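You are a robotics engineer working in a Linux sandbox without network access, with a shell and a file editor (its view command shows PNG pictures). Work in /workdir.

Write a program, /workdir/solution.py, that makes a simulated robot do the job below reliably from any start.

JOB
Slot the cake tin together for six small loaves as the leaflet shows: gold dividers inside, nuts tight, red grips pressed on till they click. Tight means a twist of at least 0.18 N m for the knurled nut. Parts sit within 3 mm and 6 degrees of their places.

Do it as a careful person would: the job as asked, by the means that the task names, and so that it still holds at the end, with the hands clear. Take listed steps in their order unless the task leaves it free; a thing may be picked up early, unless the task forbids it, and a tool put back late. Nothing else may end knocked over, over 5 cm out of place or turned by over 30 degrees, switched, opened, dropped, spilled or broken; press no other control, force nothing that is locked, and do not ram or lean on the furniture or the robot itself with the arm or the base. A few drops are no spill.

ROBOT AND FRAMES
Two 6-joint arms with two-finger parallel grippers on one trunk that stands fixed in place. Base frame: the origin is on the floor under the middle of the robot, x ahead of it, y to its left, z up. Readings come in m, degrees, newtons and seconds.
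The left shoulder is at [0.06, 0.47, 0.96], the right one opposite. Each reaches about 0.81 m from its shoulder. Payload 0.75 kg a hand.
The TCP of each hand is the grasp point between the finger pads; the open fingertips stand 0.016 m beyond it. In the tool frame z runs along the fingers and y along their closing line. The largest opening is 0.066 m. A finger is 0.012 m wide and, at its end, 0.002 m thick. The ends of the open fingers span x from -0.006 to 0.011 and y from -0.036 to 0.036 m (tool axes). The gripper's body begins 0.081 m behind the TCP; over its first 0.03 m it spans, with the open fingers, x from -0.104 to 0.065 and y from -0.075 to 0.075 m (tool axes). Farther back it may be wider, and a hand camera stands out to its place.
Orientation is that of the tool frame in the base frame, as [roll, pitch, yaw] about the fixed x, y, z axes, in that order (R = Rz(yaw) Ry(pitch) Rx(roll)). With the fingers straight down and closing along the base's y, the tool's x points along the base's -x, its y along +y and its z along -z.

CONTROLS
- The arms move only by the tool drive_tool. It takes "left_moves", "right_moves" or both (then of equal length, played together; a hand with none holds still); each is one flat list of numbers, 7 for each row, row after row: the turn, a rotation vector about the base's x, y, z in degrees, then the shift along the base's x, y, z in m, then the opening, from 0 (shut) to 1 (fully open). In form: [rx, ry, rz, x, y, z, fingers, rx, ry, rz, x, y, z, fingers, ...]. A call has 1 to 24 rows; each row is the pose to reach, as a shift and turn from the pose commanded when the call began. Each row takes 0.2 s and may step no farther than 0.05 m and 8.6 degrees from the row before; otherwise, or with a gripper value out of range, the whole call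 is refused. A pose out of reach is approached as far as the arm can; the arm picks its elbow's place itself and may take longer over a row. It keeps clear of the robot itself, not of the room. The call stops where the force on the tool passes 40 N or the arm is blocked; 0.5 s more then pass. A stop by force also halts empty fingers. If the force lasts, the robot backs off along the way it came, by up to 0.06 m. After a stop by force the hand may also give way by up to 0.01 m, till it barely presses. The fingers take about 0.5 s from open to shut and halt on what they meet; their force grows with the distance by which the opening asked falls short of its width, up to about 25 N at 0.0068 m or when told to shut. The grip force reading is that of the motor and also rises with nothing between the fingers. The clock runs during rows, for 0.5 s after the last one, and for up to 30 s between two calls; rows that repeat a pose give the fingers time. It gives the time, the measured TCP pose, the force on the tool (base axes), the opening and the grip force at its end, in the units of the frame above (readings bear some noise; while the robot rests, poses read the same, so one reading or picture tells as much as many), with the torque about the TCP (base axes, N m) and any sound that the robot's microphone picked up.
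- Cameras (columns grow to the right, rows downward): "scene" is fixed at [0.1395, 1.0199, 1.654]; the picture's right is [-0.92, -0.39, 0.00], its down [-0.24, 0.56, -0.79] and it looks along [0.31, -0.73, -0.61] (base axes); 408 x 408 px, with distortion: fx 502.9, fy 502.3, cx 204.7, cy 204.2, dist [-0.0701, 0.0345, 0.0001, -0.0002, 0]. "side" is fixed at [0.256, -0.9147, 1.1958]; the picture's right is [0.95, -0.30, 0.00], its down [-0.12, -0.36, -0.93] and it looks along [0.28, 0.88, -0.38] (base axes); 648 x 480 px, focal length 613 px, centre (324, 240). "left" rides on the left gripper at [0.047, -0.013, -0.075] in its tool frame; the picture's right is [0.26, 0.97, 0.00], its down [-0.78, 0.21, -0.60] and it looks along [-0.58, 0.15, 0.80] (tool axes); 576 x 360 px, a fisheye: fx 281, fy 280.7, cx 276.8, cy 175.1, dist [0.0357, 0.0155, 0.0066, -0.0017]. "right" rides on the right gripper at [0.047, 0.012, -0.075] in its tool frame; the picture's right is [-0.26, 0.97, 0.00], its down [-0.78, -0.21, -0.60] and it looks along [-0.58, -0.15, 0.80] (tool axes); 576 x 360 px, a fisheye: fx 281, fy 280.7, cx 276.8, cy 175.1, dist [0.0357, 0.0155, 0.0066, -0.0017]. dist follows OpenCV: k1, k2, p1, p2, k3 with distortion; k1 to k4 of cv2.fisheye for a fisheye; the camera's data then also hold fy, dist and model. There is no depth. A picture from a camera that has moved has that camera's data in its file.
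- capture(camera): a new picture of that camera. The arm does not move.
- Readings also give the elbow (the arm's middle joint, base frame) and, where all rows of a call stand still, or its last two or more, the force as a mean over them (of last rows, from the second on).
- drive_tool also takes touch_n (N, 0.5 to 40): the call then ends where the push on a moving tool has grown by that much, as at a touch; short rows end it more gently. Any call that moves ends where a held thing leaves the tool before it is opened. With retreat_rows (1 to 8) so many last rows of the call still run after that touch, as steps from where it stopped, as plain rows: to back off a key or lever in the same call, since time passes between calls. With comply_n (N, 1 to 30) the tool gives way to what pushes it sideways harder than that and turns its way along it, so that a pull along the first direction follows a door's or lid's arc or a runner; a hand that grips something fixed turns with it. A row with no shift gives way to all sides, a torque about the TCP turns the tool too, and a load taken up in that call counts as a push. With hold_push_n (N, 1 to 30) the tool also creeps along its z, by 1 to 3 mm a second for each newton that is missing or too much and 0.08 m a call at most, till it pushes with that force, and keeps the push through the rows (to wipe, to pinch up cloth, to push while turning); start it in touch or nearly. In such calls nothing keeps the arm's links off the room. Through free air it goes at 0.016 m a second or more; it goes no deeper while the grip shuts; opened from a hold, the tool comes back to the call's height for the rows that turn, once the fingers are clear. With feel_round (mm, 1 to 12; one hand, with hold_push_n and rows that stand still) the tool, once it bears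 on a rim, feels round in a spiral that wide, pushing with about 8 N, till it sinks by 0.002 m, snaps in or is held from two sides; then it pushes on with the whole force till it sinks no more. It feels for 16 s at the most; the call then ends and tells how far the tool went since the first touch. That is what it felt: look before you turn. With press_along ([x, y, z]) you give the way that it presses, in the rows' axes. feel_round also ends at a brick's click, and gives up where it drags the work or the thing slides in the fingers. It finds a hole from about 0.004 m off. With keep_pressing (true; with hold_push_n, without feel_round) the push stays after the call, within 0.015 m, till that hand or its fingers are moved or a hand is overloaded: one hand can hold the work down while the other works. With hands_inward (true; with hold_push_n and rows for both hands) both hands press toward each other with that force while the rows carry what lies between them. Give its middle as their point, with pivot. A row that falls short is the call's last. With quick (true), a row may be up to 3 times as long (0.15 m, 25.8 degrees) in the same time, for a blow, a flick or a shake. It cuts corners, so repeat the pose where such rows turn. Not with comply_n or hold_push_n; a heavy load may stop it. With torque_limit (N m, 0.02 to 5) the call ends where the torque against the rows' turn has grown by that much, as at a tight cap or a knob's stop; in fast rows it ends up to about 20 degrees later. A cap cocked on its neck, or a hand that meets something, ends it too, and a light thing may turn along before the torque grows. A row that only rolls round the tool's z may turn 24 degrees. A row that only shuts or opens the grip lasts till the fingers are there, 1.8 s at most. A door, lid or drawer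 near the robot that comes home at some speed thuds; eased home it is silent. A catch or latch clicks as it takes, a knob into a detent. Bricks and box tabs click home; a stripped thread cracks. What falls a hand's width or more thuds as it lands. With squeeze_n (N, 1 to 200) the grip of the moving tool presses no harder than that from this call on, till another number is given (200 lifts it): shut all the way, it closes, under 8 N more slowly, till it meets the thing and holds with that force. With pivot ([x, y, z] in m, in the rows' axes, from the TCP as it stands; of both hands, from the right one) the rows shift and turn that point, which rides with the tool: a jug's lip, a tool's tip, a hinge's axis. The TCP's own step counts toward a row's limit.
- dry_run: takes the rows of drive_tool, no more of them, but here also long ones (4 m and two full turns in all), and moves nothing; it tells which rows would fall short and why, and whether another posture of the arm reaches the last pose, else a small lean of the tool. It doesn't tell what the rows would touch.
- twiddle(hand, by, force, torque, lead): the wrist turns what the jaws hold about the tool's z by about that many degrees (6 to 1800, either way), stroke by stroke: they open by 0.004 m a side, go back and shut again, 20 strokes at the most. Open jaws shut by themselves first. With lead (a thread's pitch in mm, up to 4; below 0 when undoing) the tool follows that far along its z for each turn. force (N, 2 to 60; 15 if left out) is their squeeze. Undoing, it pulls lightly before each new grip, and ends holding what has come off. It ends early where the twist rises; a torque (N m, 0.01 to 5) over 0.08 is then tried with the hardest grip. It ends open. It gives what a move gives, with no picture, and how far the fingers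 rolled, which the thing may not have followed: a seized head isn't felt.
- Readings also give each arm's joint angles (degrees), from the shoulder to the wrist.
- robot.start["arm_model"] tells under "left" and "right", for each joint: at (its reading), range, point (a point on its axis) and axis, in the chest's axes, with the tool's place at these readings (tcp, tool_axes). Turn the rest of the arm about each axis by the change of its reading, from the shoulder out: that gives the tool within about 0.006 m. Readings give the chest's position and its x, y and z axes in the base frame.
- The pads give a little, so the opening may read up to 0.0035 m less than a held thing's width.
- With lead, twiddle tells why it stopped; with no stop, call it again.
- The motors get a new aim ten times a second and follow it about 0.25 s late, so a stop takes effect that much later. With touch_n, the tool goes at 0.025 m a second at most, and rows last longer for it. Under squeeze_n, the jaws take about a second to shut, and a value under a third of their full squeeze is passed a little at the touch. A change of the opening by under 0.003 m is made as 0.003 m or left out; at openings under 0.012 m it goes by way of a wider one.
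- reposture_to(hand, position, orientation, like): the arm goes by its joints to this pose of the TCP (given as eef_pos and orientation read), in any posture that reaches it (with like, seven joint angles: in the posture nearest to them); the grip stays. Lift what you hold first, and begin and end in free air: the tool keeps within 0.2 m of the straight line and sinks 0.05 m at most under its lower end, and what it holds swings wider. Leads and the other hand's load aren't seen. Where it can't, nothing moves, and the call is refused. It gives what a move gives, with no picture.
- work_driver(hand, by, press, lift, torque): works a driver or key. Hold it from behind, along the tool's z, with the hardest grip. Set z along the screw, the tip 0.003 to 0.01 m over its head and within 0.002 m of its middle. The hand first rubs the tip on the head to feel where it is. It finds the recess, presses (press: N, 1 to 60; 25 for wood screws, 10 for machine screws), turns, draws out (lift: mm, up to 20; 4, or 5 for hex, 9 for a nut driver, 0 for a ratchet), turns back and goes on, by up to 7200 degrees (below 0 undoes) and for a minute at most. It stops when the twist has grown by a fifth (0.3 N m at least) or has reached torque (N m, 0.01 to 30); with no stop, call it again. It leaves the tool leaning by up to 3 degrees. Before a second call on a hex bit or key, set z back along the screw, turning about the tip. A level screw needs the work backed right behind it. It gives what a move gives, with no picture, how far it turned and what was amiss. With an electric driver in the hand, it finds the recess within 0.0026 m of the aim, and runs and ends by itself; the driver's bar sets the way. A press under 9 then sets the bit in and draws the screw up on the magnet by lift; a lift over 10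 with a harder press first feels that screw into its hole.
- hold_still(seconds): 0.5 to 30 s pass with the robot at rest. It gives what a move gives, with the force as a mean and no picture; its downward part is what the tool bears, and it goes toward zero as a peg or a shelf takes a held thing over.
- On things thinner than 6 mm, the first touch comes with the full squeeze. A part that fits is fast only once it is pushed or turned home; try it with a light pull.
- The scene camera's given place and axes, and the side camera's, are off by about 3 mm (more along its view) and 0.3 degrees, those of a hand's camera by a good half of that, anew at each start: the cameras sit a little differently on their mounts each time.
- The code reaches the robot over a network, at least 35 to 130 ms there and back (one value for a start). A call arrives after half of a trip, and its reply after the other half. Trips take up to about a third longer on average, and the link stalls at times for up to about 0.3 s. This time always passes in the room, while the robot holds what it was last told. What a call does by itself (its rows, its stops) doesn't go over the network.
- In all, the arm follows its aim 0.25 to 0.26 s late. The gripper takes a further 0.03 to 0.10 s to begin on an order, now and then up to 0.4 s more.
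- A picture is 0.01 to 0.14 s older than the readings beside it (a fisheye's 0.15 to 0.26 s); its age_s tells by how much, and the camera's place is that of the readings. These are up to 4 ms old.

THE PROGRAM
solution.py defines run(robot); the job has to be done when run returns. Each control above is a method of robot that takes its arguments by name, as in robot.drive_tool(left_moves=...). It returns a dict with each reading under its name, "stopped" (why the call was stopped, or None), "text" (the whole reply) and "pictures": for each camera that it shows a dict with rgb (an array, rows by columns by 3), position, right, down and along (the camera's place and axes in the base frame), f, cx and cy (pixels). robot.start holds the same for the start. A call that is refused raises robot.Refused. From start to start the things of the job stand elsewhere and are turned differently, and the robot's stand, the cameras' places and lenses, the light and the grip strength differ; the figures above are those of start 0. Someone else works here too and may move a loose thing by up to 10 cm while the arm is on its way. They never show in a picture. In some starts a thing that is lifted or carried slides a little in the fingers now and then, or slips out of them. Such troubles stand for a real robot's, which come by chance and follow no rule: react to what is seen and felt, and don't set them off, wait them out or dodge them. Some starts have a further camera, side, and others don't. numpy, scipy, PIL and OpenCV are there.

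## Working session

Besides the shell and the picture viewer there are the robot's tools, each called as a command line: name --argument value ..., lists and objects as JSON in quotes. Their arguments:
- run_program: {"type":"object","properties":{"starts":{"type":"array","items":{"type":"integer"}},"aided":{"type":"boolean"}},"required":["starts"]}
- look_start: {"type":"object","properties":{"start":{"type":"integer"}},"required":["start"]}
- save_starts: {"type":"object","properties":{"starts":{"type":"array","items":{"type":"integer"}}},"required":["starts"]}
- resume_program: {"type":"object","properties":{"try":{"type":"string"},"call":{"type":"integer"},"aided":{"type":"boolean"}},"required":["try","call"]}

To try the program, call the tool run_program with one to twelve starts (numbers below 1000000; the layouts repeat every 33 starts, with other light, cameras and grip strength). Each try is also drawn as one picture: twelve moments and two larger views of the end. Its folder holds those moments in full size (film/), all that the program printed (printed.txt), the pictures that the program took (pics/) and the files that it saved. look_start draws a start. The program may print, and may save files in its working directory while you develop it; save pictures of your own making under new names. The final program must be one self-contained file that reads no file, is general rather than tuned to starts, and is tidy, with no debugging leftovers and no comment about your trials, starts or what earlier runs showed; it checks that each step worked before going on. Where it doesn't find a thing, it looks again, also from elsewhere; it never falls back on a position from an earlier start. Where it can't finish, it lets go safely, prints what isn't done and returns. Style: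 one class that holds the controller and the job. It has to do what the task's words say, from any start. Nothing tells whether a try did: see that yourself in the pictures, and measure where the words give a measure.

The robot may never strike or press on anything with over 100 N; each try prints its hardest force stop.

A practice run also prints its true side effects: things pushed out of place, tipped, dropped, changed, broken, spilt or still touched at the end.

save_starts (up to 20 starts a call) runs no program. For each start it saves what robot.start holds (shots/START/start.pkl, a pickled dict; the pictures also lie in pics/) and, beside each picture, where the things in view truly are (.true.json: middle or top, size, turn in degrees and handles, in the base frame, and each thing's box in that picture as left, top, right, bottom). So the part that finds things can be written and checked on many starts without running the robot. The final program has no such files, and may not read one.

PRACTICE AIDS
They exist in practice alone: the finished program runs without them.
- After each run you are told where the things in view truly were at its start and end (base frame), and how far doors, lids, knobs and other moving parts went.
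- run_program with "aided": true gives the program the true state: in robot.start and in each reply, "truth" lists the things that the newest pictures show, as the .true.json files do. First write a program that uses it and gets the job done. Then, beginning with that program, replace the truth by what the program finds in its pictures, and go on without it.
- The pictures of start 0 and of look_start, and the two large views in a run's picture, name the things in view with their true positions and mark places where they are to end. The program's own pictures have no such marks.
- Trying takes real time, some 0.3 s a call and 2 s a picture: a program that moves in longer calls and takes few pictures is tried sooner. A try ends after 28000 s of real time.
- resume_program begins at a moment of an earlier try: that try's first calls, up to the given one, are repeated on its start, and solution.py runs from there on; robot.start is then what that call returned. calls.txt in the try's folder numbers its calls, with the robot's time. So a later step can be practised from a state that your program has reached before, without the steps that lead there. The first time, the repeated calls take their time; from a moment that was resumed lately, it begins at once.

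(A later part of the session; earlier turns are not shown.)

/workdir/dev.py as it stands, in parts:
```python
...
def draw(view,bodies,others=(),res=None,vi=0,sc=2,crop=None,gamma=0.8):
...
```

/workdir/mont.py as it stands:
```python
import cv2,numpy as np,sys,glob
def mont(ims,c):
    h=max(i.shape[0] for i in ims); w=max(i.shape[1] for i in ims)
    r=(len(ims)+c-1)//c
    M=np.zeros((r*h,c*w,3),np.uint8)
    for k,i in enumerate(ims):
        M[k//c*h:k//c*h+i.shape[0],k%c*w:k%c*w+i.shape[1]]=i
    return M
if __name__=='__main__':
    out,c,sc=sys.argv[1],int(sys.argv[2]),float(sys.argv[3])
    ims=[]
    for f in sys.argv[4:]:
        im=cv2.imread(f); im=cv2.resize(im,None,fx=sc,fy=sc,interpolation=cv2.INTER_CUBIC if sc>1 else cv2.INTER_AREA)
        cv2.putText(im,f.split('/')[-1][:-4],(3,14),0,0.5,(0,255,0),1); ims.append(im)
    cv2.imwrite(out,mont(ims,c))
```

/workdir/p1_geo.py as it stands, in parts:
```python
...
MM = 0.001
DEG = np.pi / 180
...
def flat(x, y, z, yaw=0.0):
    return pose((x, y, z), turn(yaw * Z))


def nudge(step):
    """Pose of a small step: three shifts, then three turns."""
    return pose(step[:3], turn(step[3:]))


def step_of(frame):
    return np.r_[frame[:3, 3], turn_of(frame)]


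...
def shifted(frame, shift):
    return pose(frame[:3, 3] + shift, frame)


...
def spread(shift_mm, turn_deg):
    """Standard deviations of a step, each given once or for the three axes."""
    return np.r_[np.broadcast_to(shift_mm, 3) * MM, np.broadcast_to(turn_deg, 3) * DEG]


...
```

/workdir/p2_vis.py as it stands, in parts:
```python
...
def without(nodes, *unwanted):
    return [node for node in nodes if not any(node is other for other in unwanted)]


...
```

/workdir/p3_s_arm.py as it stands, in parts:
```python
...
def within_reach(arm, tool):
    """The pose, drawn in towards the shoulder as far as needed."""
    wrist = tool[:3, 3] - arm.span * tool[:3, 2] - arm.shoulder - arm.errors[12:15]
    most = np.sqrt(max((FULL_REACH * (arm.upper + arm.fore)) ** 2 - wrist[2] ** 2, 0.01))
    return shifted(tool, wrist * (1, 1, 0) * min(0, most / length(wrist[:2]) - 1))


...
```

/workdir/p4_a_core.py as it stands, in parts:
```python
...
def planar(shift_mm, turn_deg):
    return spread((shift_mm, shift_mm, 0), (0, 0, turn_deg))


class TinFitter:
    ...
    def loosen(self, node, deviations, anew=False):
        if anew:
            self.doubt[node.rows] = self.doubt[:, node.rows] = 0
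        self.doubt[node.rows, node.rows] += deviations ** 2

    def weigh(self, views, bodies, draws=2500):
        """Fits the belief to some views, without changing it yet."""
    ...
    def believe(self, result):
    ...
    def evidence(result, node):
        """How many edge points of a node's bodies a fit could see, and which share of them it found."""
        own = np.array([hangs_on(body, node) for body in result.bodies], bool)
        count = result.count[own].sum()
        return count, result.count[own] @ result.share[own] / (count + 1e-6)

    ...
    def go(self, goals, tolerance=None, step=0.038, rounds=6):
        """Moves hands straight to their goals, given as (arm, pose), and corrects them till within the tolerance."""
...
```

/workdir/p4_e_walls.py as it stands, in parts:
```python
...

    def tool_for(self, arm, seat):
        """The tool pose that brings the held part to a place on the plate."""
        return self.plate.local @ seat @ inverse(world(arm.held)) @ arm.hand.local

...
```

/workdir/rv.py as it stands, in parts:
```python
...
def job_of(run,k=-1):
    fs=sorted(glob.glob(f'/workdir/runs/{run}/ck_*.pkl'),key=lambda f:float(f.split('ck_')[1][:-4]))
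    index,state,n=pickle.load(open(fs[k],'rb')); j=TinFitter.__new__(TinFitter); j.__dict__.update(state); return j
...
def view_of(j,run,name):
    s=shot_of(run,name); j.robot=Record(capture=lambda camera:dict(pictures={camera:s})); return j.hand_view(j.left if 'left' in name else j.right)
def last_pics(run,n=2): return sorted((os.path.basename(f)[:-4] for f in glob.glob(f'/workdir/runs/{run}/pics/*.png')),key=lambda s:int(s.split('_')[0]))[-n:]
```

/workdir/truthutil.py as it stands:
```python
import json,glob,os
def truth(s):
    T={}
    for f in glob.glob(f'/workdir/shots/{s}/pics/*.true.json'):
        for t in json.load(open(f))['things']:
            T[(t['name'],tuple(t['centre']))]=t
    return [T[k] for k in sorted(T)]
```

```bash
cd /workdir && cat p4_f_nuts.py p4_g_grips.py p4_h_job.py devwrap.py s2.py s3.py mk.sh rv.py
```

```text
    # ---- nuts

    def stud_tool(self, frame, corner, height=NUT_SEAT):
        """The upright tool pose that holds a nut at a height on a stud."""
        place = apply(frame, corner.place + (height + NUT_HOLD) * Z)
        return pose(place, hand_axes(bearing(self.left, place)))

    def stud_strain(self, frame, corner):
        """How awkward it is to work at a stud; beyond the table's edge, a push on it would tip the tin."""
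        tool = self.stud_tool(frame, corner, NUT_START + 0.015)
        return max(effort(self.left, tool), 1 + (self.front - 0.06 - tool[0, 3]) / 0.04)

    def choose_nut_hold(self, nut):
        holds = self.part_holds(nut, (0,)) if nut.flat else []
        for hold in holds:
            hold.tool = pose(world(nut)[:3, 3] + NUT_HOLD * Z - MM * hold.tool[:3, 0], hold.tool)
        return min(holds, key=lambda hold: hold.cost, default=None)

    def steady(self, tools):
        """Has the right hand hold the tin by a corner, well clear of these poses of the left hand."""
        arm = self.right
        for _ in range(3):
            start, choices = self.plate.local, []
            for track in self.corner_tracks(arm, [start, start]):
                gap = min(hands_gap(shifted(track.tools[0], rise * Z), tools).min() for rise in (0, 0.06))
                if gap > 0.012:
                    choices.append((track.cost - 4 * apart(track.tools[0], tools[0])[0] + 0.01 / gap, track))
            if not choices:
                break
            if self.pinch_corners([(arm, min(choices, key=lambda choice: choice[0])[1])]):
                return
        raise RuntimeError("can't hold the tin still")

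    def upright(self, place, angle):
        """The left arm's joint readings with the tool upright at a place and the last joint at an angle."""
        return np.r_[joints_for(self.left, pose(place, hand_axes(bearing(self.left, place))))[:5], angle]

    def roll(self, place, angle, step, **options):
        """Turns the left hand's last joint to an angle, which shakes the other joints' play out. Returns why it stopped."""
        arm = self.left
        last = np.r_[self.aim_for(arm, self.upright(place, angle), 0)[:5], angle]
        aims = np.linspace(np.r_[last[:5], arm.aim[5]], last, int(abs(angle - arm.aim[5]) / step) + 2)
        reply = self.send({arm.side: aims}, True, **options)
        arm.slack[:5] = 0
        return reply["stopped"] or ""

    def set_nut(self, corner):
        """Sets the held nut on a stud. True if it has sunk on to the thread."""
        arm, nut = self.left, self.left.held
        for height in (0.014, 0.007, 0.008, 0.008, 0.008):
            self.see_held(arm)
            miss = apply(self.plate.local, corner.place + NUT_START * Z) - world(nut)[:3, 3]
            tool = shifted(arm.hand.local, miss)
            tool = pose(tool[:3, 3], turn(np.cross(tool[:3, 2], -Z)) @ tool[:3, :3])
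            self.go([(arm, shifted(tool, height * Z))], 0.7 * MM, 0.012)
            if height < 0.01:
                left = self.lower(arm, shifted(tool, -3 * MM * Z), 6 * MM) - 3 * MM
                if abs(left) < 2.2 * MM:
                    return True
        return False

    def regrip(self, nut, squeeze, ahead, above):
        """Lets go of a nut on its stud, turns the hand back, and takes the nut so far along and below the TCP."""
        arm = self.left

        def goal():
            tool = true_pose(arm, self.upright(world(nut)[:3, 3] + above * Z, -STROKE), arm.errors)
            return shifted(tool, -ahead * tool[:3, 0])

        if abs(arm.gap - 0.025) < 4 * MM:
            self.fingers(NUT_OPENING, arm)
            self.roll(goal()[:3, 3], -STROKE, 23 * DEG)
            self.learn_lag(arm)
        else:
            self.let_go(NUT_OPENING, arm)
            self.fly([(arm, shifted(goal(), 0.045 * Z))])
        self.loosen(self.plate, planar(1, 0.4))
        self.confirm(self.plate, arm)
        if arm.hand.local[2, 3] > goal()[2, 3] + 0.012:
            self.fly([(arm, shifted(goal(), 0.03 * Z))])
            self.close_on([(arm, goal())], 2 * NUT_RADIUS, squeeze)
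        else:
            if np.any(np.abs(goal() - arm.hand.local)[:3, 3] > MM * np.array([1.8, 1.8, 2.5])):
                self.go([(arm, goal())], 1.3 * MM, rounds=3)
            self.fingers(0, arm, squeeze=squeeze)
        if abs(arm.gap - 0.025) > 4 * MM:
            raise RuntimeError("the nut isn't between the fingers")
        return goal()[:3, 3]

    def screw_down(self, nut):
        """Runs the nut down with a light grip, then tightens it slowly. True once the twist has been reached."""
        arm, place = self.left, self.left.hand.local[:3, 3]
        self.fingers(0, arm, squeeze=LIGHT_SQUEEZE)
        for _ in range(12):
            before = arm.joints[5]
            stop = self.roll(place, STROKE, 23 * DEG, torque_limit=RUN_TWIST)
            nut.local[2, 3] = max(NUT_SEAT, nut.local[2, 3] - (arm.joints[5] - before) / (2 * np.pi) * PITCH)
            self.report("run", stop)
            if (stop or STROKE - arm.joints[5] > 0.8 * DEG) and nut.local[2, 3] < NUT_SEAT + 2 * MM:
                break
            place = self.regrip(nut, LIGHT_SQUEEZE, 0.7 * MM, NUT_HOLD + 1.5 * MM)
        nut.local[2, 3] = NUT_SEAT
        for twist in np.linspace(TIGHT_TWIST, 0.88 * TIGHT_TWIST, 5):
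            place = self.regrip(nut, 200, 2.5 * MM, NUT_HOLD)
            stop = self.roll(place, arm.aim[5] + 55 * DEG, 2.5 * DEG, torque_limit=float(twist))
            self.report("tight", stop)
            if "torque" in stop:
                return True
        return False

    def fit_nut_on(self, corner):
        arm = self.left
        self.fetch("nut", self.choose_nut_hold)
        tool = self.stud_tool(self.plate.local, corner, NUT_START)
        self.fly([(arm, shifted(tool @ flat(0, 0, 0, -100 * DEG), 0.03 * Z))], CARRY_HEIGHT)
        self.steady(np.array([tool @ flat(0, 0, 0, angle * DEG) for angle in range(0, 360, 30)]))
        if not self.set_nut(corner):
            raise RuntimeError("a nut doesn't go on to its stud")
        corner.nut, arm.held = arm.held, None
        self.install(corner.nut)
        corner.nut.local = pose(corner.place + NUT_START * Z)
        corner.tight = self.screw_down(corner.nut)
        self.let_go(NUT_OPENING, *self.arms, height=0.06)
        self.loosen(self.plate, planar(2, 1))
        self.confirm(self.plate, *self.arms)

    # ---- grips

    def grip_tools(self, frame, row):
        """Tool poses, by their lean, that hold a grip in its place on a side wall."""
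        seat = frame @ grip_seat(row)
        heading = yaw_of(facing(seat, bearing(self.left, seat[:3, 3])))
        return {lean: pinch(seat[:3, 3], hand_axes(heading, lean * DEG), 5 * MM) for lean in range(0, 41, 8)}

    def grip_strain(self, frame, row):
        """How awkward it is to press on a grip there; it takes the table under that place to bear the push."""
        overhang = self.front - 0.035 - apply(frame, (0, row, 0))[0]
        return max(1 + overhang / 0.04, min(effort(self.left, shifted(tool, 0.02 * Z)) + lean / 150
                                            for lean, tool in self.grip_tools(frame, row).items()))

    def choose_grip_hold(self, grip, row):
        if not grip.flat or world(grip)[2, 2] < 0.9:
            return None
        strains = {lean: effort(self.left, shifted(tool, 0.02 * Z))
                   for lean, tool in self.grip_tools(self.plate.local, row).items()}
        holds = self.part_holds(grip, [lean for lean in strains if strains[lean] <= 1], by_ends=False)
        return min(holds, key=lambda hold: hold.cost + 2 * strains[hold.lean] ** 2, default=None)

    def press(self, arm, tool):
        """Pushes down towards a pose in small steps, till there is a click or the push is as firm as it may be."""
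        for depth in np.arange(0, 0.06, 5 * MM):
            reply = self.drive({arm.side: [joints_for(arm, shifted(tool, -depth * Z))]}, contact=True)
            self.report("press", reply)
            if "click" in reply["text"].lower():
                return True
            if reply["stopped"] or reply[arm.side + "_ft_force"][2] > 33:
                break
            tool = shifted(tool, 0.6 * (self.press_at - arm.hand.local)[:3, 3] * (1, 1, 0))
        return False

    def fit_grip_on(self, row):
        arm = self.left
        hold = self.fetch("grip", lambda grip: self.choose_grip_hold(grip, row))
        grip = arm.held
        along = np.sign(grip_seat(row)[:3, 0] @ self.plate.local[:3, :3].T @ self.grip_tools(self.plate.local, row)[0][:3, 0]
                        * (world(grip)[:3, 0] @ arm.hand.local[:3, 0]))
        seat = grip_seat(row) @ flat(0, 0, 0, np.pi * (along < 0))
        tool = self.tool_for(arm, seat)
        self.bring_over(arm, tool, apply(self.plate.local, seat[:3, 3]), 0.04)
        for height in (0.026, 0.018):
            self.see_held(arm, self.right)
            tool = self.tool_for(arm, seat)
            self.go([(arm, shifted(tool, height * Z))], 0.8 * MM, 0.012)
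        self.lower(arm, tool, 6 * MM)
        self.press_at = tool
        clicked = self.press(arm, tool)
        self.go([(arm, arm.hand.local)])
        self.install(grip)
        self.let_go(hold.opening, arm, height=0.06)
        self.look(*self.arms)
        return clicked

    # ---- the steps of the leaflet

    def prepare(self):
        self.survey()
        work = self.work_pose()
        self.make_room(work)
        self.turn_tin(work)

    def long_walls(self):
        self.park(self.right)
        silver = [wall for wall in self.small.walls[::-1] if not wall.gold]
        gold = next(wall for wall in self.small.walls if wall.gold)
        slide = self.stand_slide(self.plate.local)
        if slide.any():
            self.slide_stand(self.left, self.small, self.small.walls[0], slide)
        for wall, row in zip(silver, self.far_first(LONG_ROWS[::2], False, self.plate.local)):
            self.place_wall(self.left, wall, row)
        back = (self.small.home - self.small.local)[:3, 3]
        if length(back) > 0.042:
            self.slide_stand(self.left, self.small, gold, back - 0.034 * unit(back))
        self.place_wall(self.left, gold, LONG_ROWS[1])

    def cross_walls(self):
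        self.park(self.left)
        for golden, rows in ((False, CROSS_ROWS[::3]), (True, CROSS_ROWS[1:3])):
            walls = [wall for wall in self.large.walls[::-1] if wall.gold == golden]
            for wall, row in zip(walls, self.far_first(rows, True, self.plate.local)):
                self.place_wall(self.right, wall, row)

    def nuts(self):
        while bare := [corner for corner in self.corners if not corner.tight]:
            self.fit_nut_on(self.present(bare, self.stud_strain))

    def grips(self):
        rows = list(LONG_ROWS[::2])
        while rows:
            row = self.present(rows, self.grip_strain)
            self.fit_grip_on(row)
            rows.remove(row)


# ---- dev only
import pickle, glob, os
np.set_printoptions(precision=1, suppress=True, linewidth=200)
class Proxy:
    def __init__(self, robot): self.r=robot; self.start=robot.start; self.n=0; self.truth=robot.start.get('truth') or []; self.clock=robot.start.get('clock',0); self.last=None; self.log=[]
    def __getattr__(self, name):
        def call(**k):
            r=getattr(self.r,name)(**k); self.n+=1; self.last=name
            if r.get('truth') and name=='capture': self.truth=r['truth']
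            self.clock=r.get('clock',self.clock)
            if name!='capture': self.reply=r
            if r.get('stopped'): print('   [stop] %.0fs'%self.clock, r['stopped'][11:75])
            if 'sound' in r.get('text','').lower() or 'hear' in r.get('text','').lower(): print('   [sound] %.0fs'%self.clock,{k:v for k,v in r.items() if 'sound' in k or 'hear' in k})
            return r
        return call
TRUE={'floor plate':('tin floor plate',),'small stand':('small wall stand',),'large stand':('large wall stand',),'wall':('side wall','end wall','middle divider','cross divider'),'nut':('knurled nut',),'grip':('tin grip',)}
class Dev(TinFitter):
    def err(self,node):
        F=world(node); c=apply(F,(0,0,{'wall':0.035,'floor plate':0.042,'small stand':0.014,'large stand':0.014}.get(node.name,0)))
        T=[t for t in self.robot.truth if t['name'] in TRUE[node.name]]
        if not T: return '?'
        t=min(T,key=lambda t:length(t['centre']-c)); per=np.pi/2 if node.name=='floor plate' else np.pi
        return '%s y%.1f t%d'%((c-t['centre'])/MM,wrap(yaw_of(F)-t['yaw']*DEG,per)/DEG,t['tilt'])
    def look(self,*arms):
        r=TinFitter.look(self,*arms)
        if VERBOSE>1 or r.total<0.5: print('   look %d %s %.2f n%d strain %.1f'%(self.robot.n,''.join(a.side[0] for a in arms),r.total,r.count.sum(),r.strain),' '.join('%d'%(100*s) if c>8 else '-' for s,c in zip(r.share,r.count)))
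        if KEEP: self.robot.log.append(dict(n=self.robot.n,views=[(v.shot,world(v.node),v.free>0.5,v.solids) for v in r.views],bodies=[(world(b),b.name,b.shape) for b in self.bodies],truth=self.robot.truth))
        return r
    def say(self,*a): print('%4.0fs #%d'%(self.robot.clock,self.robot.n),*a)
    def report(self,what,r):
        stop=r if isinstance(r,str) else r['stopped']; r=self.robot.reply
        if what=='run' and not stop: return
        a=self.left; self.say('  ',what,'lag %.1f'%((a.aim-a.joints)[5]/DEG),'q6 %.0f'%(a.joints[5]/DEG),'tcp',a.hand.local[:3,3]/MM,'F',np.array(r['left_ft_force']),'M',100*np.array(r['left_wrist_torque']),'gap %.1f'%(a.gap/MM),r['left_grip_force'])
    def see_held(self,arm,*w):
        TinFitter.see_held(self,arm,*w)
        if VERBOSE: self.say(' held',self.err(arm.held),'| plate',self.err(self.plate),'| pad',(step_of(arm.pad.local)-np.r_[PAD,0,0,0])/spread(1,1))
    def lower_wall(self,arm,wall,seat):
        left=TinFitter.lower_wall(self,arm,wall,seat); self.say(' lowered left %.1f'%(left/MM),'F',np.array(self.robot.reply[arm.side+'_ft_force'])); return left
    def seat_error(self,wall,seat,*arms):
        e=TinFitter.seat_error(self,wall,seat,*arms); self.say(' seat err %.1f'%(e/MM),step_of(inverse(seat)@wall.local)/spread(1,1),'true',self.err(wall),'| plate',self.err(self.plate)); return e
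    def close_on(self,goals,width,squeeze=200):
        ok=TinFitter.close_on(self,goals,width,squeeze)
        if VERBOSE or not ok: self.say(' close',ok,[(a.side[0],'%.1f'%(a.gap/MM),(a.hand.local-g)[:3,3]/MM) for a,g in goals])
        return ok
    def slide_stand(self,arm,stand,wall,shift):
        b=stand.local; TinFitter.slide_stand(self,arm,stand,wall,shift); self.say('slid',stand.name,shift/MM,'got',(stand.local-b)[:2,3]/MM,'%.1f'%(wrap(yaw_of(stand.local)-yaw_of(b))/DEG),self.err(wall))
    def turn_tin(self,goal):
        TinFitter.turn_tin(self,goal); self.say('turned',goal[:2,3]/MM,'%.0f'%(yaw_of(goal)/DEG),'off',(self.plate.local-goal)[:2,3]/MM,'%.1f'%(wrap(yaw_of(self.plate.local)-yaw_of(goal))/DEG),self.err(self.plate),self.nut_angles())
    def move_part(self,part):
        self.say('move',part.name,world(part)[:3,3]/MM,self.err(part)); ok=TinFitter.move_part(self,part); self.say(' moved',ok,[(world(p)[:3,3]/MM,self.err(p)) for p in self.loose[-1:]]); return ok
    def nut_angles(self):
        T=self.robot.truth; P=[t for t in T if 'plate' in t['name']]; out=[]
        for c in self.corners:
            N=[t for t in T if 'nut' in t['name'] and c.nut and length(t['centre']-world(c.nut)[:3,3])<0.015]
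            out.append('%d@%d'%((N[0]['yaw']-P[0]['yaw'])%360,1000*N[0]['centre'][2]) if N and P else '-')
        return out
    def fit_nut_on(self,c):
        TinFitter.fit_nut_on(self,c); self.say('nut',c.tight,self.nut_angles(),self.err(self.plate))
    def checkpoint(self,index):
        if self.robot.last!='drive_tool': self.fingers(self.left.opening,self.left)
        state={k:v for k,v in self.__dict__.items() if k!='robot'}
        pickle.dump((index,state,self.robot.n),open('ck_%.2f.pkl'%self.robot.clock,'wb'))
        print('== checkpoint %d call %d t=%.0f'%(index,self.robot.n,self.robot.clock))
def run(robot):
    proxy=Proxy(robot); index=0
    if robot.start.get('clock',0)<1: job=Dev(proxy)
    else:
        f=max(glob.glob('/workdir/runs/*/ck_%.2f.pkl'%robot.start['clock']),key=os.path.getmtime)
        index,state,proxy.n=pickle.load(open(f,'rb')); job=Dev.__new__(Dev); job.__dict__.update(state); job.robot=proxy; print('resumed',f,index)
        for a in job.arms: a.bias=getattr(a,'bias',np.zeros(6))
        for n in job.bodies+job.loose: n.shape=next(k for k in (PLATE,LONG_WALL,CROSS_WALL,SMALL_STAND,LARGE_STAND,NUT,TAKEN_NUT,GRIP) if k.lines.shape==n.shape.lines.shape and k.boxes.shape==n.shape.boxes.shape)
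    try: script(job,index)
    except Exception:
        pickle.dump((index,{k:v for k,v in job.__dict__.items() if k!='robot'},proxy.n),open('ck_9999.pkl','wb')); raise
    finally:
        if KEEP: pickle.dump(proxy.log,open('log.pkl','wb'))
        print('end calls',proxy.n,'t',proxy.clock)
VERBOSE=True; KEEP=False
def script(j,index):
    for k,step in enumerate((j.prepare,j.long_walls,j.cross_walls)):
        if k>=index: step(); j.checkpoint(k+1)
    j.park(*j.arms)
VERBOSE=True; KEEP=False
def script(j,index):
    while bare := [corner for corner in j.corners if not corner.tight]:
        j.fit_nut_on(j.present(bare, j.stud_strain)); j.checkpoint(4)
#!/bin/bash
# mk.sh script.py -> dev solution ; mk.sh -> final solution
cd /workdir
if [ -n "$1" ]; then cat p[1-4]_*.py devwrap.py $1 > solution.py; else cat p[1-5]_*.py > solution.py; fi
python -m pyflakes solution.py 2>/dev/null | head; python -c "import ast;ast.parse(open('/workdir/solution.py').read())"; wc -l solution.py
import pickle,sys,glob,json,os
exec(''.join(open(f).read() for f in sorted(glob.glob('/workdir/p[1-4]_*.py'))))
from mont import mont
from truthutil import truth
_d=open('/workdir/dev.py').read(); exec(_d[_d.index('def draw'):])
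np.set_printoptions(precision=4,suppress=True,linewidth=200)
def job_of(run,k=-1):
    fs=sorted(glob.glob(f'/workdir/runs/{run}/ck_*.pkl'),key=lambda f:float(f.split('ck_')[1][:-4]))
    index,state,n=pickle.load(open(fs[k],'rb')); j=TinFitter.__new__(TinFitter); j.__dict__.update(state); return j
def shot_of(run,name):
    s=json.load(open(f'/workdir/runs/{run}/pics/{name}.json')); s['rgb']=cv2.imread(f'/workdir/runs/{run}/pics/{name}.png')[...,::-1].copy(); return s
def view_of(j,run,name):
    s=shot_of(run,name); j.robot=Record(capture=lambda camera:dict(pictures={camera:s})); return j.hand_view(j.left if 'left' in name else j.right)
def last_pics(run,n=2): return sorted((os.path.basename(f)[:-4] for f in glob.glob(f'/workdir/runs/{run}/pics/*.png')),key=lambda s:int(s.split('_')[0]))[-n:]
```

```bash
cd /workdir && cat > t.py <<'EOF'
exec(open('rv.py').read())
import time as T
run='026_start0'; j=job_of(run); V=[view_of(j,run,n) for n in last_pics(run,1)]
a=j.left; print(step_of(a.pad.local)/spread(1,1),np.sqrt(np.diag(j.doubt)[a.pad.rows])/spread(1,1))
print(step_of(a.held.local)/spread(1,1))
B=[a.held]
for s in (1.2,2.4,4,6):
    j.loosen(a.pad,spread((s,.25,s),(.3,s,.3)),anew=True); t=T.time()
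    r=j.weigh(V,B,1500); print(s,r.count.round(),r.share.round(2),r.strain,j.evidence(r,a.pad),(r.gain@r.state)[a.pad.rows]/spread(1,1),T.time()-t)
j.loosen(a.pad,spread((2.4,.25,2.4),(.3,2,.3)),anew=True);r=j.weigh(V,B,1500)
j.believe(r); print(step_of(a.pad.local)/spread(1,1))
cv2.imwrite('v/a.png',np.vstack([draw(v,B,res=r,vi=i,sc=4,crop=(150,0,400,220)) for i,v in enumerate(V)]))
EOF
python t.py
```

```text
[ 3.  0. 11.  0.  0.  0.] [6.752 0.25  6.752 0.3   6.752 0.3  ]
[  -0.0125    0.        3.5279  -46.5867 -173.4183    0.1147]
1.2 [33.] [0.13] 0.6502577386593358 (np.float64(33.0), np.float64(0.1268540618089673)) [ 0.646   0.0238  0.4154  0.0012  0.077  -0.    ] 0.03662443161010742
2.4 [33.] [0.78] 1.8704694247519134 (np.float64(33.0), np.float64(0.7842382892368333)) [-3.5773 -0.1046 -2.4639 -0.0179 -0.5052  0.0002] 0.02254199981689453
4 [33.] [0.79] 1.165882864692189 (np.float64(33.0), np.float64(0.7922797648209663)) [-3.6549 -0.0938 -2.3608 -0.0159 -0.7205  0.0002] 0.022876977920532227
6 [33.] [0.79] 0.8205534734685382 (np.float64(33.0), np.float64(0.7913404211100417)) [-3.7097 -0.0874 -2.2861 -0.0154 -0.8669  0.0002] 0.0231783390045166
[-0.5505 -0.1081  8.4994 -0.0184 -0.4216  0.0002]
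```

View /workdir/v/a.png

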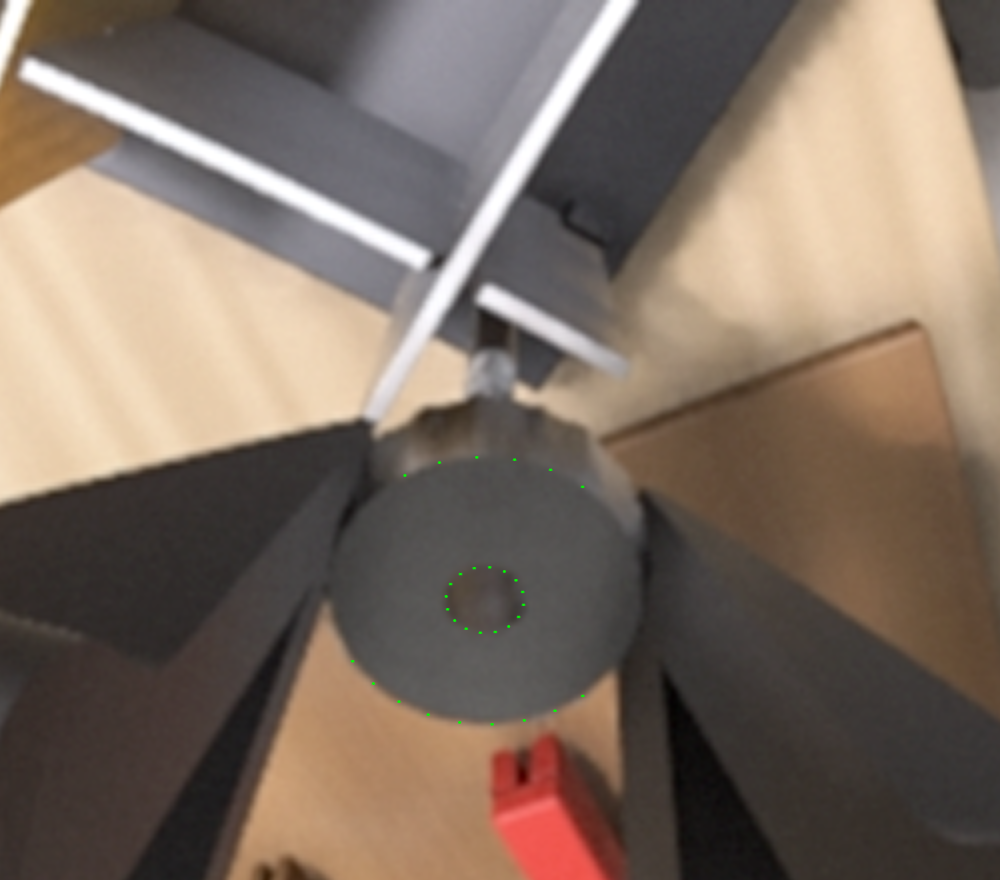

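```bash
cd /workdir && python - <<'EOF'
s=open('p4_e_walls.py').read()
a=s.index('    def see_held'); b=s.index('    def tool_for')
s=s[:a]+'''    def find_in_hand(self, arm, view):
        """Finds a nut or a grip between the fingers, in the hand's own picture."""
        doubt = np.sqrt(np.diag(self.doubt)[arm.pad.rows])
        for slip in (2.5, 5):
            self.loosen(arm.pad, spread((slip, 0.25, slip), (0.3, slip, 0.3)), anew=True)
            result = self.weigh([view], [arm.held], 2000)
            if result.count.sum() > 8 and result.total > 0.4:
                arm.pad.local = arm.pad.local @ nudge((result.gain @ result.state)[arm.pad.rows])
                break
        self.loosen(arm.pad, doubt, anew=True)

    def see_held(self, arm, *watchers):
        """Looks how a held part sits in the fingers, allowing for more slip till it is found."""
        part = arm.held
        for attempt in range(3):
            if attempt:
                self.go([(arm, within_reach(arm, shifted(arm.hand.local, 8 * MM * Z) @ flat(0, 0, 0, 3 * DEG)))])
            views = self.views(arm, *watchers)
            if part.name != "wall":
                self.find_in_hand(arm, views[0])
            for slip in (1, 3, 9) if part.name == "wall" else (1, 2):
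                self.loosen(self.plate, planar(0.7, 0.2) * (slip if attempt else slip == 1))
                self.loosen(arm.pad, slip * spread((0.7, 0, 0.7), (0, 0.7, 0)))
                result = self.weigh(views, without(self.bodies, part) + [part], 1500 * slip)
                count, share = self.evidence(result, arm.pad)
                if count > 8 and share > (0.5 if watchers else 0.35) and self.evidence(result, self.plate)[1] > 0.4:
                    self.believe(result)
                    return
        raise RuntimeError(f"can't see the {part.name} in the hand")

'''+s[b:]
open('p4_e_walls.py','w').write(s)
EOF
./mk.sh s3.py
```

```text
2285 solution.py
```

resume_program --try "015_start0" --call 361 --aided true

```text
start 0: the program crashed; ended at 720 s after 163 calls; force stops 0; side effects: tin floor is still touched; tin nut0 is still touched; picture: runs/027_start0/film.png
truly, at the start (base frame, m): tin floor plate middle [0.54, -0.076, 0.782], turned -91.0 degrees; side wall middle [0.565, 0.23, 0.783], turned -90.0 degrees; side wall middle [0.675, 0.23, 0.783], turned -90.0 degrees; middle divider middle [0.62, 0.23, 0.783], turned -90.0 degrees; end wall middle [0.532, -0.271, 0.783], turned -1.0 degrees; end wall middle [0.529, -0.391, 0.783], turned -1.0 degrees; cross divider middle [0.531, -0.331, 0.783], turned -1.0 degrees; cross divider middle [0.528, -0.451, 0.783], turned -1.0 degrees; knurled nut middle [0.488, 0.23, 0.755], turned 71.0 degrees; knurled nut middle [0.477, 0.395, 0.747], turned 113.0 degrees; knurled nut middle [0.425, 0.197, 0.755], turned -90.0 degrees; knurled nut middle [0.438, 0.09, 0.754], turned -119.0 degrees; tin grip middle [0.372, 0.348, 0.752], turned -99.0 degrees; tin grip middle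 [0.493, 0.175, 0.759], turned -90.0 degrees; small wall stand middle [0.545, 0.23, 0.754], turned -90.0 degrees
truly, at the end (base frame, m): tin floor plate middle [0.397, -0.085, 0.782], turned -52.0 degrees; side wall middle [0.327, -0.142, 0.779], turned -52.0 degrees; side wall middle [0.468, -0.031, 0.779], turned -52.0 degrees; middle divider middle [0.398, -0.086, 0.779], turned -52.0 degrees; end wall middle [0.453, -0.156, 0.779], turned 38.0 degrees; end wall middle [0.342, -0.016, 0.779], turned 38.0 degrees; cross divider middle [0.416, -0.109, 0.779], turned 38.0 degrees; cross divider middle [0.379, -0.062, 0.779], turned 38.0 degrees; knurled nut middle [0.414, 0.053, 0.836], turned -174.0 degrees; knurled nut middle [0.477, 0.395, 0.747], turned 113.0 degrees; knurled nut middle [0.413, 0.053, 0.821], turned -39.0 degrees; knurled nut middle [0.382, 0.275, 0.755], turned -6.0 degrees; tin grip middle [0.371, 0.428, 0.748], turned -99.0 degrees; tin grip middle [0.463, 0.176, 0.759], turned -89.0 degrees; small wall stand middle [0.514, 0.232, 0.754], turned -89.0 degrees; large wall stand middle [0.53, -0.39, 0.754], turned -90.0 degrees
 0.3, -0.4,  2. ]))]
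 502s #381  close True [('r', '5.3', array([-1.1,  0.2, -0.5]))]
 502s #382  held [ 1.8  1.1 -1.4] y-89.7 t0 | plate [1.3 0.8 0. ] y0.2 t0 | pad [-0.2 -0.1 -1.   0.  -0.4  0. ]
 508s #389  held [ 2.9  1.4 -1.7] y-89.7 t1 | plate [1.5 0.8 0. ] y0.3 t0 | pad [-0.5 -0.1 -0.5 -0.  -0.8  0. ]
 614s #443    tight lag 1.7 q6 -110 tcp [418.7  61.3 835.2] F [-1.7  2.  -5.5] M [ -7. -10.  25.] gap 25.8 25.7
 626s #449    tight lag 2.0 q6 -110 tcp [418.8  63.3 835.1] F [-0.8  2.6 -1. ] M [-13.  -9.  28.] gap 25.8 25.0
 636s #454    tight lag 1.9 q6 -110 tcp [419.3  63.4 835.7] F [1.4 0.3 0.5] M [-3.  4. 32.] gap 25.6 25.1
 646s #459    tight lag 1.9 q6 -110 tcp [418.9  62.8 836. ] F [0.3 1.5 0.5] M [11. 13. 31.] gap 25.6 24.7
 657s #464    tight lag 2.3 q6 -110 tcp [415.   56.  836.5] F [ 4.8 -6.3  0.1] M [ 9.  4. 35.] gap 25.5 25.5
 659s #468 nut False ['-', '-', '-', '13@821'] [1.9 0.7 0. ] y0.1 t0
== checkpoint 4 call 469 t=662
 675s #478  close True [('l', '25.8', array([-0.3, -1. ,  0.6]))]
 692s #488  close True [('r', '5.3', array([-0.3,  0.7, -0.8]))]
 692s #489  held [ 1.8  2.3 -1.2] y-71.9 t0 | plate [1.7 1.7 0. ] y0.2 t0 | pad [-0.2 -0.1 -0.3 -0.  -0.8  0. ]
 697s #496  held [ 1.6  1.9 -0.7] y-72.1 t0 | plate [1.8 1.7 0. ] y0.3 t0 | pad [ 0.1  0.  -0.7 -0.  -0.2 -0. ]
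 703s #504  held [ 2.1  1.9 -1.1] y-75.0 t0 | plate [2.3 1.6 0. ] y0.5 t0 | pad [-0.8  0.1 -1.3 -0.  -0.4 -0. ]
 707s #509  held [ 2.5  2.3 -1.5] y-74.9 t0 | plate [2.2 1.5 0. ] y0.5 t0 | pad [-1.   0.1 -2.3 -0.  -0.8 -0. ]
 714s #517  held [ 1.7  2.5 -1.4] y-75.0 t0 | plate [1.9 1.4 0. ] y0.5 t0 | pad [-1.1  0.1 -2.7  0.  -1.2 -0. ]
end calls 524 t 720.4
Traceback (most recent call last):
  File "solution.py", line 2276, in run
    try: script(job,index)
         ~~~~~~^^^^^^^^^^^
  File "solution.py", line 2285, in script
    j.fit_nut_on(j.present(bare, j.stud_strain)); j.checkpoint(4)
    ~~~~~~~~~~~~^^^^^^^^^^^^^^^^^^^^^^^^^^^^^^^^
  File "solution.py", line 2262, in fit_nut_on
    TinFitter.fit_nut_on(self,c); self.say('nut',c.tight,self.nut_angles(),self.err(self.plate))
    ~~~~~~~~~~~~~~~~~~~~^^^^^^^^
  File "solution.py", line 2099, in fit_nut_on
    raise RuntimeError("a nut doesn't go on to its stud")
RuntimeError: a nut doesn't go on to its stud
```

```bash
cd /workdir && head -12 runs/027_start0/printed.txt; sed -n '395,470p' runs/027_start0/calls.txt | cut -c1-200; ls runs/027_start0/pics | tr '\n' ' '; cat runs/024_start0/printed.txt | head -60
```

```text
resumed /workdir/runs/015_start0/ck_470.00.pkl 3
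 481s #370  close True [('l', '25.1', array([ 0.3, -0.4,  2. ]))]
 502s #381  close True [('r', '5.3', array([-1.1,  0.2, -0.5]))]
 502s #382  held [ 1.8  1.1 -1.4] y-89.7 t0 | plate [1.3 0.8 0. ] y0.2 t0 | pad [-0.2 -0.1 -1.   0.  -0.4  0. ]
 508s #389  held [ 2.9  1.4 -1.7] y-89.7 t1 | plate [1.5 0.8 0. ] y0.3 t0 | pad [-0.5 -0.1 -0.5 -0.  -0.8  0. ]
 614s #443    tight lag 1.7 q6 -110 tcp [418.7  61.3 835.2] F [-1.7  2.  -5.5] M [ -7. -10.  25.] gap 25.8 25.7
 626s #449    tight lag 2.0 q6 -110 tcp [418.8  63.3 835.1] F [-0.8  2.6 -1. ] M [-13.  -9.  28.] gap 25.8 25.0
 636s #454    tight lag 1.9 q6 -110 tcp [419.3  63.4 835.7] F [1.4 0.3 0.5] M [-3.  4. 32.] gap 25.6 25.1
 646s #459    tight lag 1.9 q6 -110 tcp [418.9  62.8 836. ] F [0.3 1.5 0.5] M [11. 13. 31.] gap 25.6 24.7
 657s #464    tight lag 2.3 q6 -110 tcp [415.   56.  836.5] F [ 4.8 -6.3  0.1] M [ 9.  4. 35.] gap 25.5 25.5
 659s #468 nut False ['-', '-', '-', '13@821'] [1.9 0.7 0. ] y0.1 t0
== checkpoint 4 call 469 t=662
395 513.3 s drive_tool
396 514.3 s drive_tool
397 515.2 s drive_tool
398 516.2 s drive_tool
399 519.5 s drive_tool
400 521.0 s drive_tool
401 524.8 s drive_tool
402 525.2 s capture
403 526.4 s drive_tool
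404 527.2 s drive_tool
405 528.0 s drive_tool
406 529.6 s drive_tool
407 534.2 s drive_tool
408 535.2 s drive_tool
409 539.0 s drive_tool
410 539.3 s capture
411 540.6 s drive_tool
412 541.3 s drive_tool
413 543.1 s drive_tool
414 549.5 s drive_tool
415 551.5 s drive_tool
416 555.3 s drive_tool
417 555.6 s capture
418 557.7 s drive_tool
419 561.9 s drive_tool
420 563.1 s drive_tool
421 566.9 s drive_tool
422 567.2 s capture
423 568.4 s drive_tool
424 569.2 s drive_tool
425 571.0 s drive_tool
426 574.9 s drive_tool
427 576.1 s drive_tool
428 579.9 s drive_tool
429 580.2 s capture
430 582.3 s drive_tool
431 588.1 s drive_tool
432 589.3 s drive_tool
433 593.1 s drive_tool
434 593.5 s capture
435 595.6 s drive_tool
436 599.8 s drive_tool
437 601.8 s drive_tool
438 605.6 s drive_tool
439 606.0 s capture
440 607.0 s drive_tool
441 607.8 s drive_tool
442 609.0 s drive_tool
443 614.4 s drive_tool
444 615.6 s drive_tool
445 617.0 s drive_tool
446 617.3 s capture
447 618.5 s drive_tool
448 619.6 s drive_tool
449 625.5 s drive_tool
450 626.6 s drive_tool
451 628.0 s drive_tool
452 628.4 s capture
453 630.0 s drive_tool
454 635.8 s drive_tool
455 636.8 s drive_tool
456 638.2 s drive_tool
457 638.6 s capture
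458 640.3 s drive_tool
459 646.5 s drive_tool
460 647.7 s drive_tool
461 649.1 s drive_tool
462 649.4 s capture
463 650.9 s drive_tool
464 656.7 s drive_tool
465 657.9 s drive_tool
466 659.3 s drive_tool
467 659.6 s capture
468 659.8 s capture
469 661.5 s drive_tool
470 667.0 s drive_tool
404_left.json 404_left.png 417_right.json 417_right.png 424_left.json 424_left.png 431_left.json 431_left.png 445_left.json 445_left.png 453_left.json 453_left.png 461_left.json 461_left.png 466_left.json 466_left.png 474_left.json 474_left.png 479_left.json 479_left.png 484_left.json 484_left.png 492_left.json 492_left.png 498_left.json 498_left.png 503_left.json 503_left.png 509_left.json 509_left.png 514_left.json 514_left.png 515_right.json 515_right.png 519_left.json 519_left.png 531_right.json 531_right.png 537_left.json 537_left.png 544_left.json 544_left.png 552_left.json 552_left.png 557_left.json 557_left.png 565_left.json 565_left.png resumed /workdir/runs/019_start0/ck_593.70.pkl 4
 599s #445    run q6 161 tcp [421.1  56.2 834.3] F [-3.2  2.7 -0.4] M [-4. -1. 24.] gap 24.3 21.2
(-8.0, -53.0)
   look 449 l 0.72 n294 strain 2.2 78 41 86 31 - - 79 - - 87 57
 607s #450    regrip q6 -163 tcp [421.5  55.1 834.6] F [-1.7  0.9  0.4] M [ -7. -14.   2.] gap 25.5 5.7
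== checkpoint 5 call 450 t=607
  aim/lag/Mz/nut,plate -157/0.3/-4/-8,-53 -151/0.6/5/-8,-53 -145/0.9/14/-8,-53 -139/0.5/13/-9,-53 -133/0.7/14/-9,-53 -127/0.0/2/-9,-53 gap 25.8 grip 5
   look 465 l 0.73 n289 strain 1.9 80 41 86 32 - - 80 - - 88 59
  aim/lag/Mz/nut,plate -157/0.0/3/-9,-53 -151/0.6/15/-9,-53 -145/1.1/17/-9,-53 -139/1.4/22/-10,-53 -133/0.8/12/-10,-53 -127/0.2/5/-10,-53 gap 26.0 grip 10
   look 481 l 0.73 n298 strain 1.3 80 41 85 38 - - 80 - - 86 58
  aim/lag/Mz/nut,plate -157/0.2/0/-10,-53 -151/0.6/13/-11,-53 -145/1.0/14/-16,-53 -139/1.4/18/-19,-53 -133/1.3/23/-23,-53 -127/1.2/20/-23,-53 gap 25.1 grip 14
   look 497 l 0.73 n303 strain 1.3 79 42 86 36 - - 80 - - 83 59
   [stop] 655s stopped in row 1 (left hand): the held thing left the tool; the commanded pose is now the measured o
  aim/lag/Mz/nut,plate -157/-0.1/17/-23,-53 -151/0.2/8/-23,-53 -145/0.6/16/-23,-53 -139/1.1/19/-23,-53 -133/1.5/28/-24,-53 -127/2.0/33/-27,-53 -121/1.6/32/-28,-53 -115/-0.3/3/-28,-53 -109/0.0/6/-28,-53 -103/-0.0/-1/-24,-53S gap 0.0 grip 19
back
  aim/lag/Mz/nut,plate -107/-0.2/0/-24,-53 -111/-0.1/-2/-24,-53 -115/-0.0/-2/-24,-53 -119/-0.1/3/-24,-53 -123/-0.0/0/-24,-53 -127/0.0/-3/-24,-53 -131/-0.1/1/-24,-53 -135/0.4/0/-24,-53 -139/0.1/0/-24,-53 -143/0.2/0/-24,-53 gap 0.0 grip 19
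right bias [-0.1  0.1 -0.1 -0.1 -0.1  0.5] [ 0.1 -0.1  0.1  0.1 -0.2 -0.1]
end calls 541 t 670.4
```

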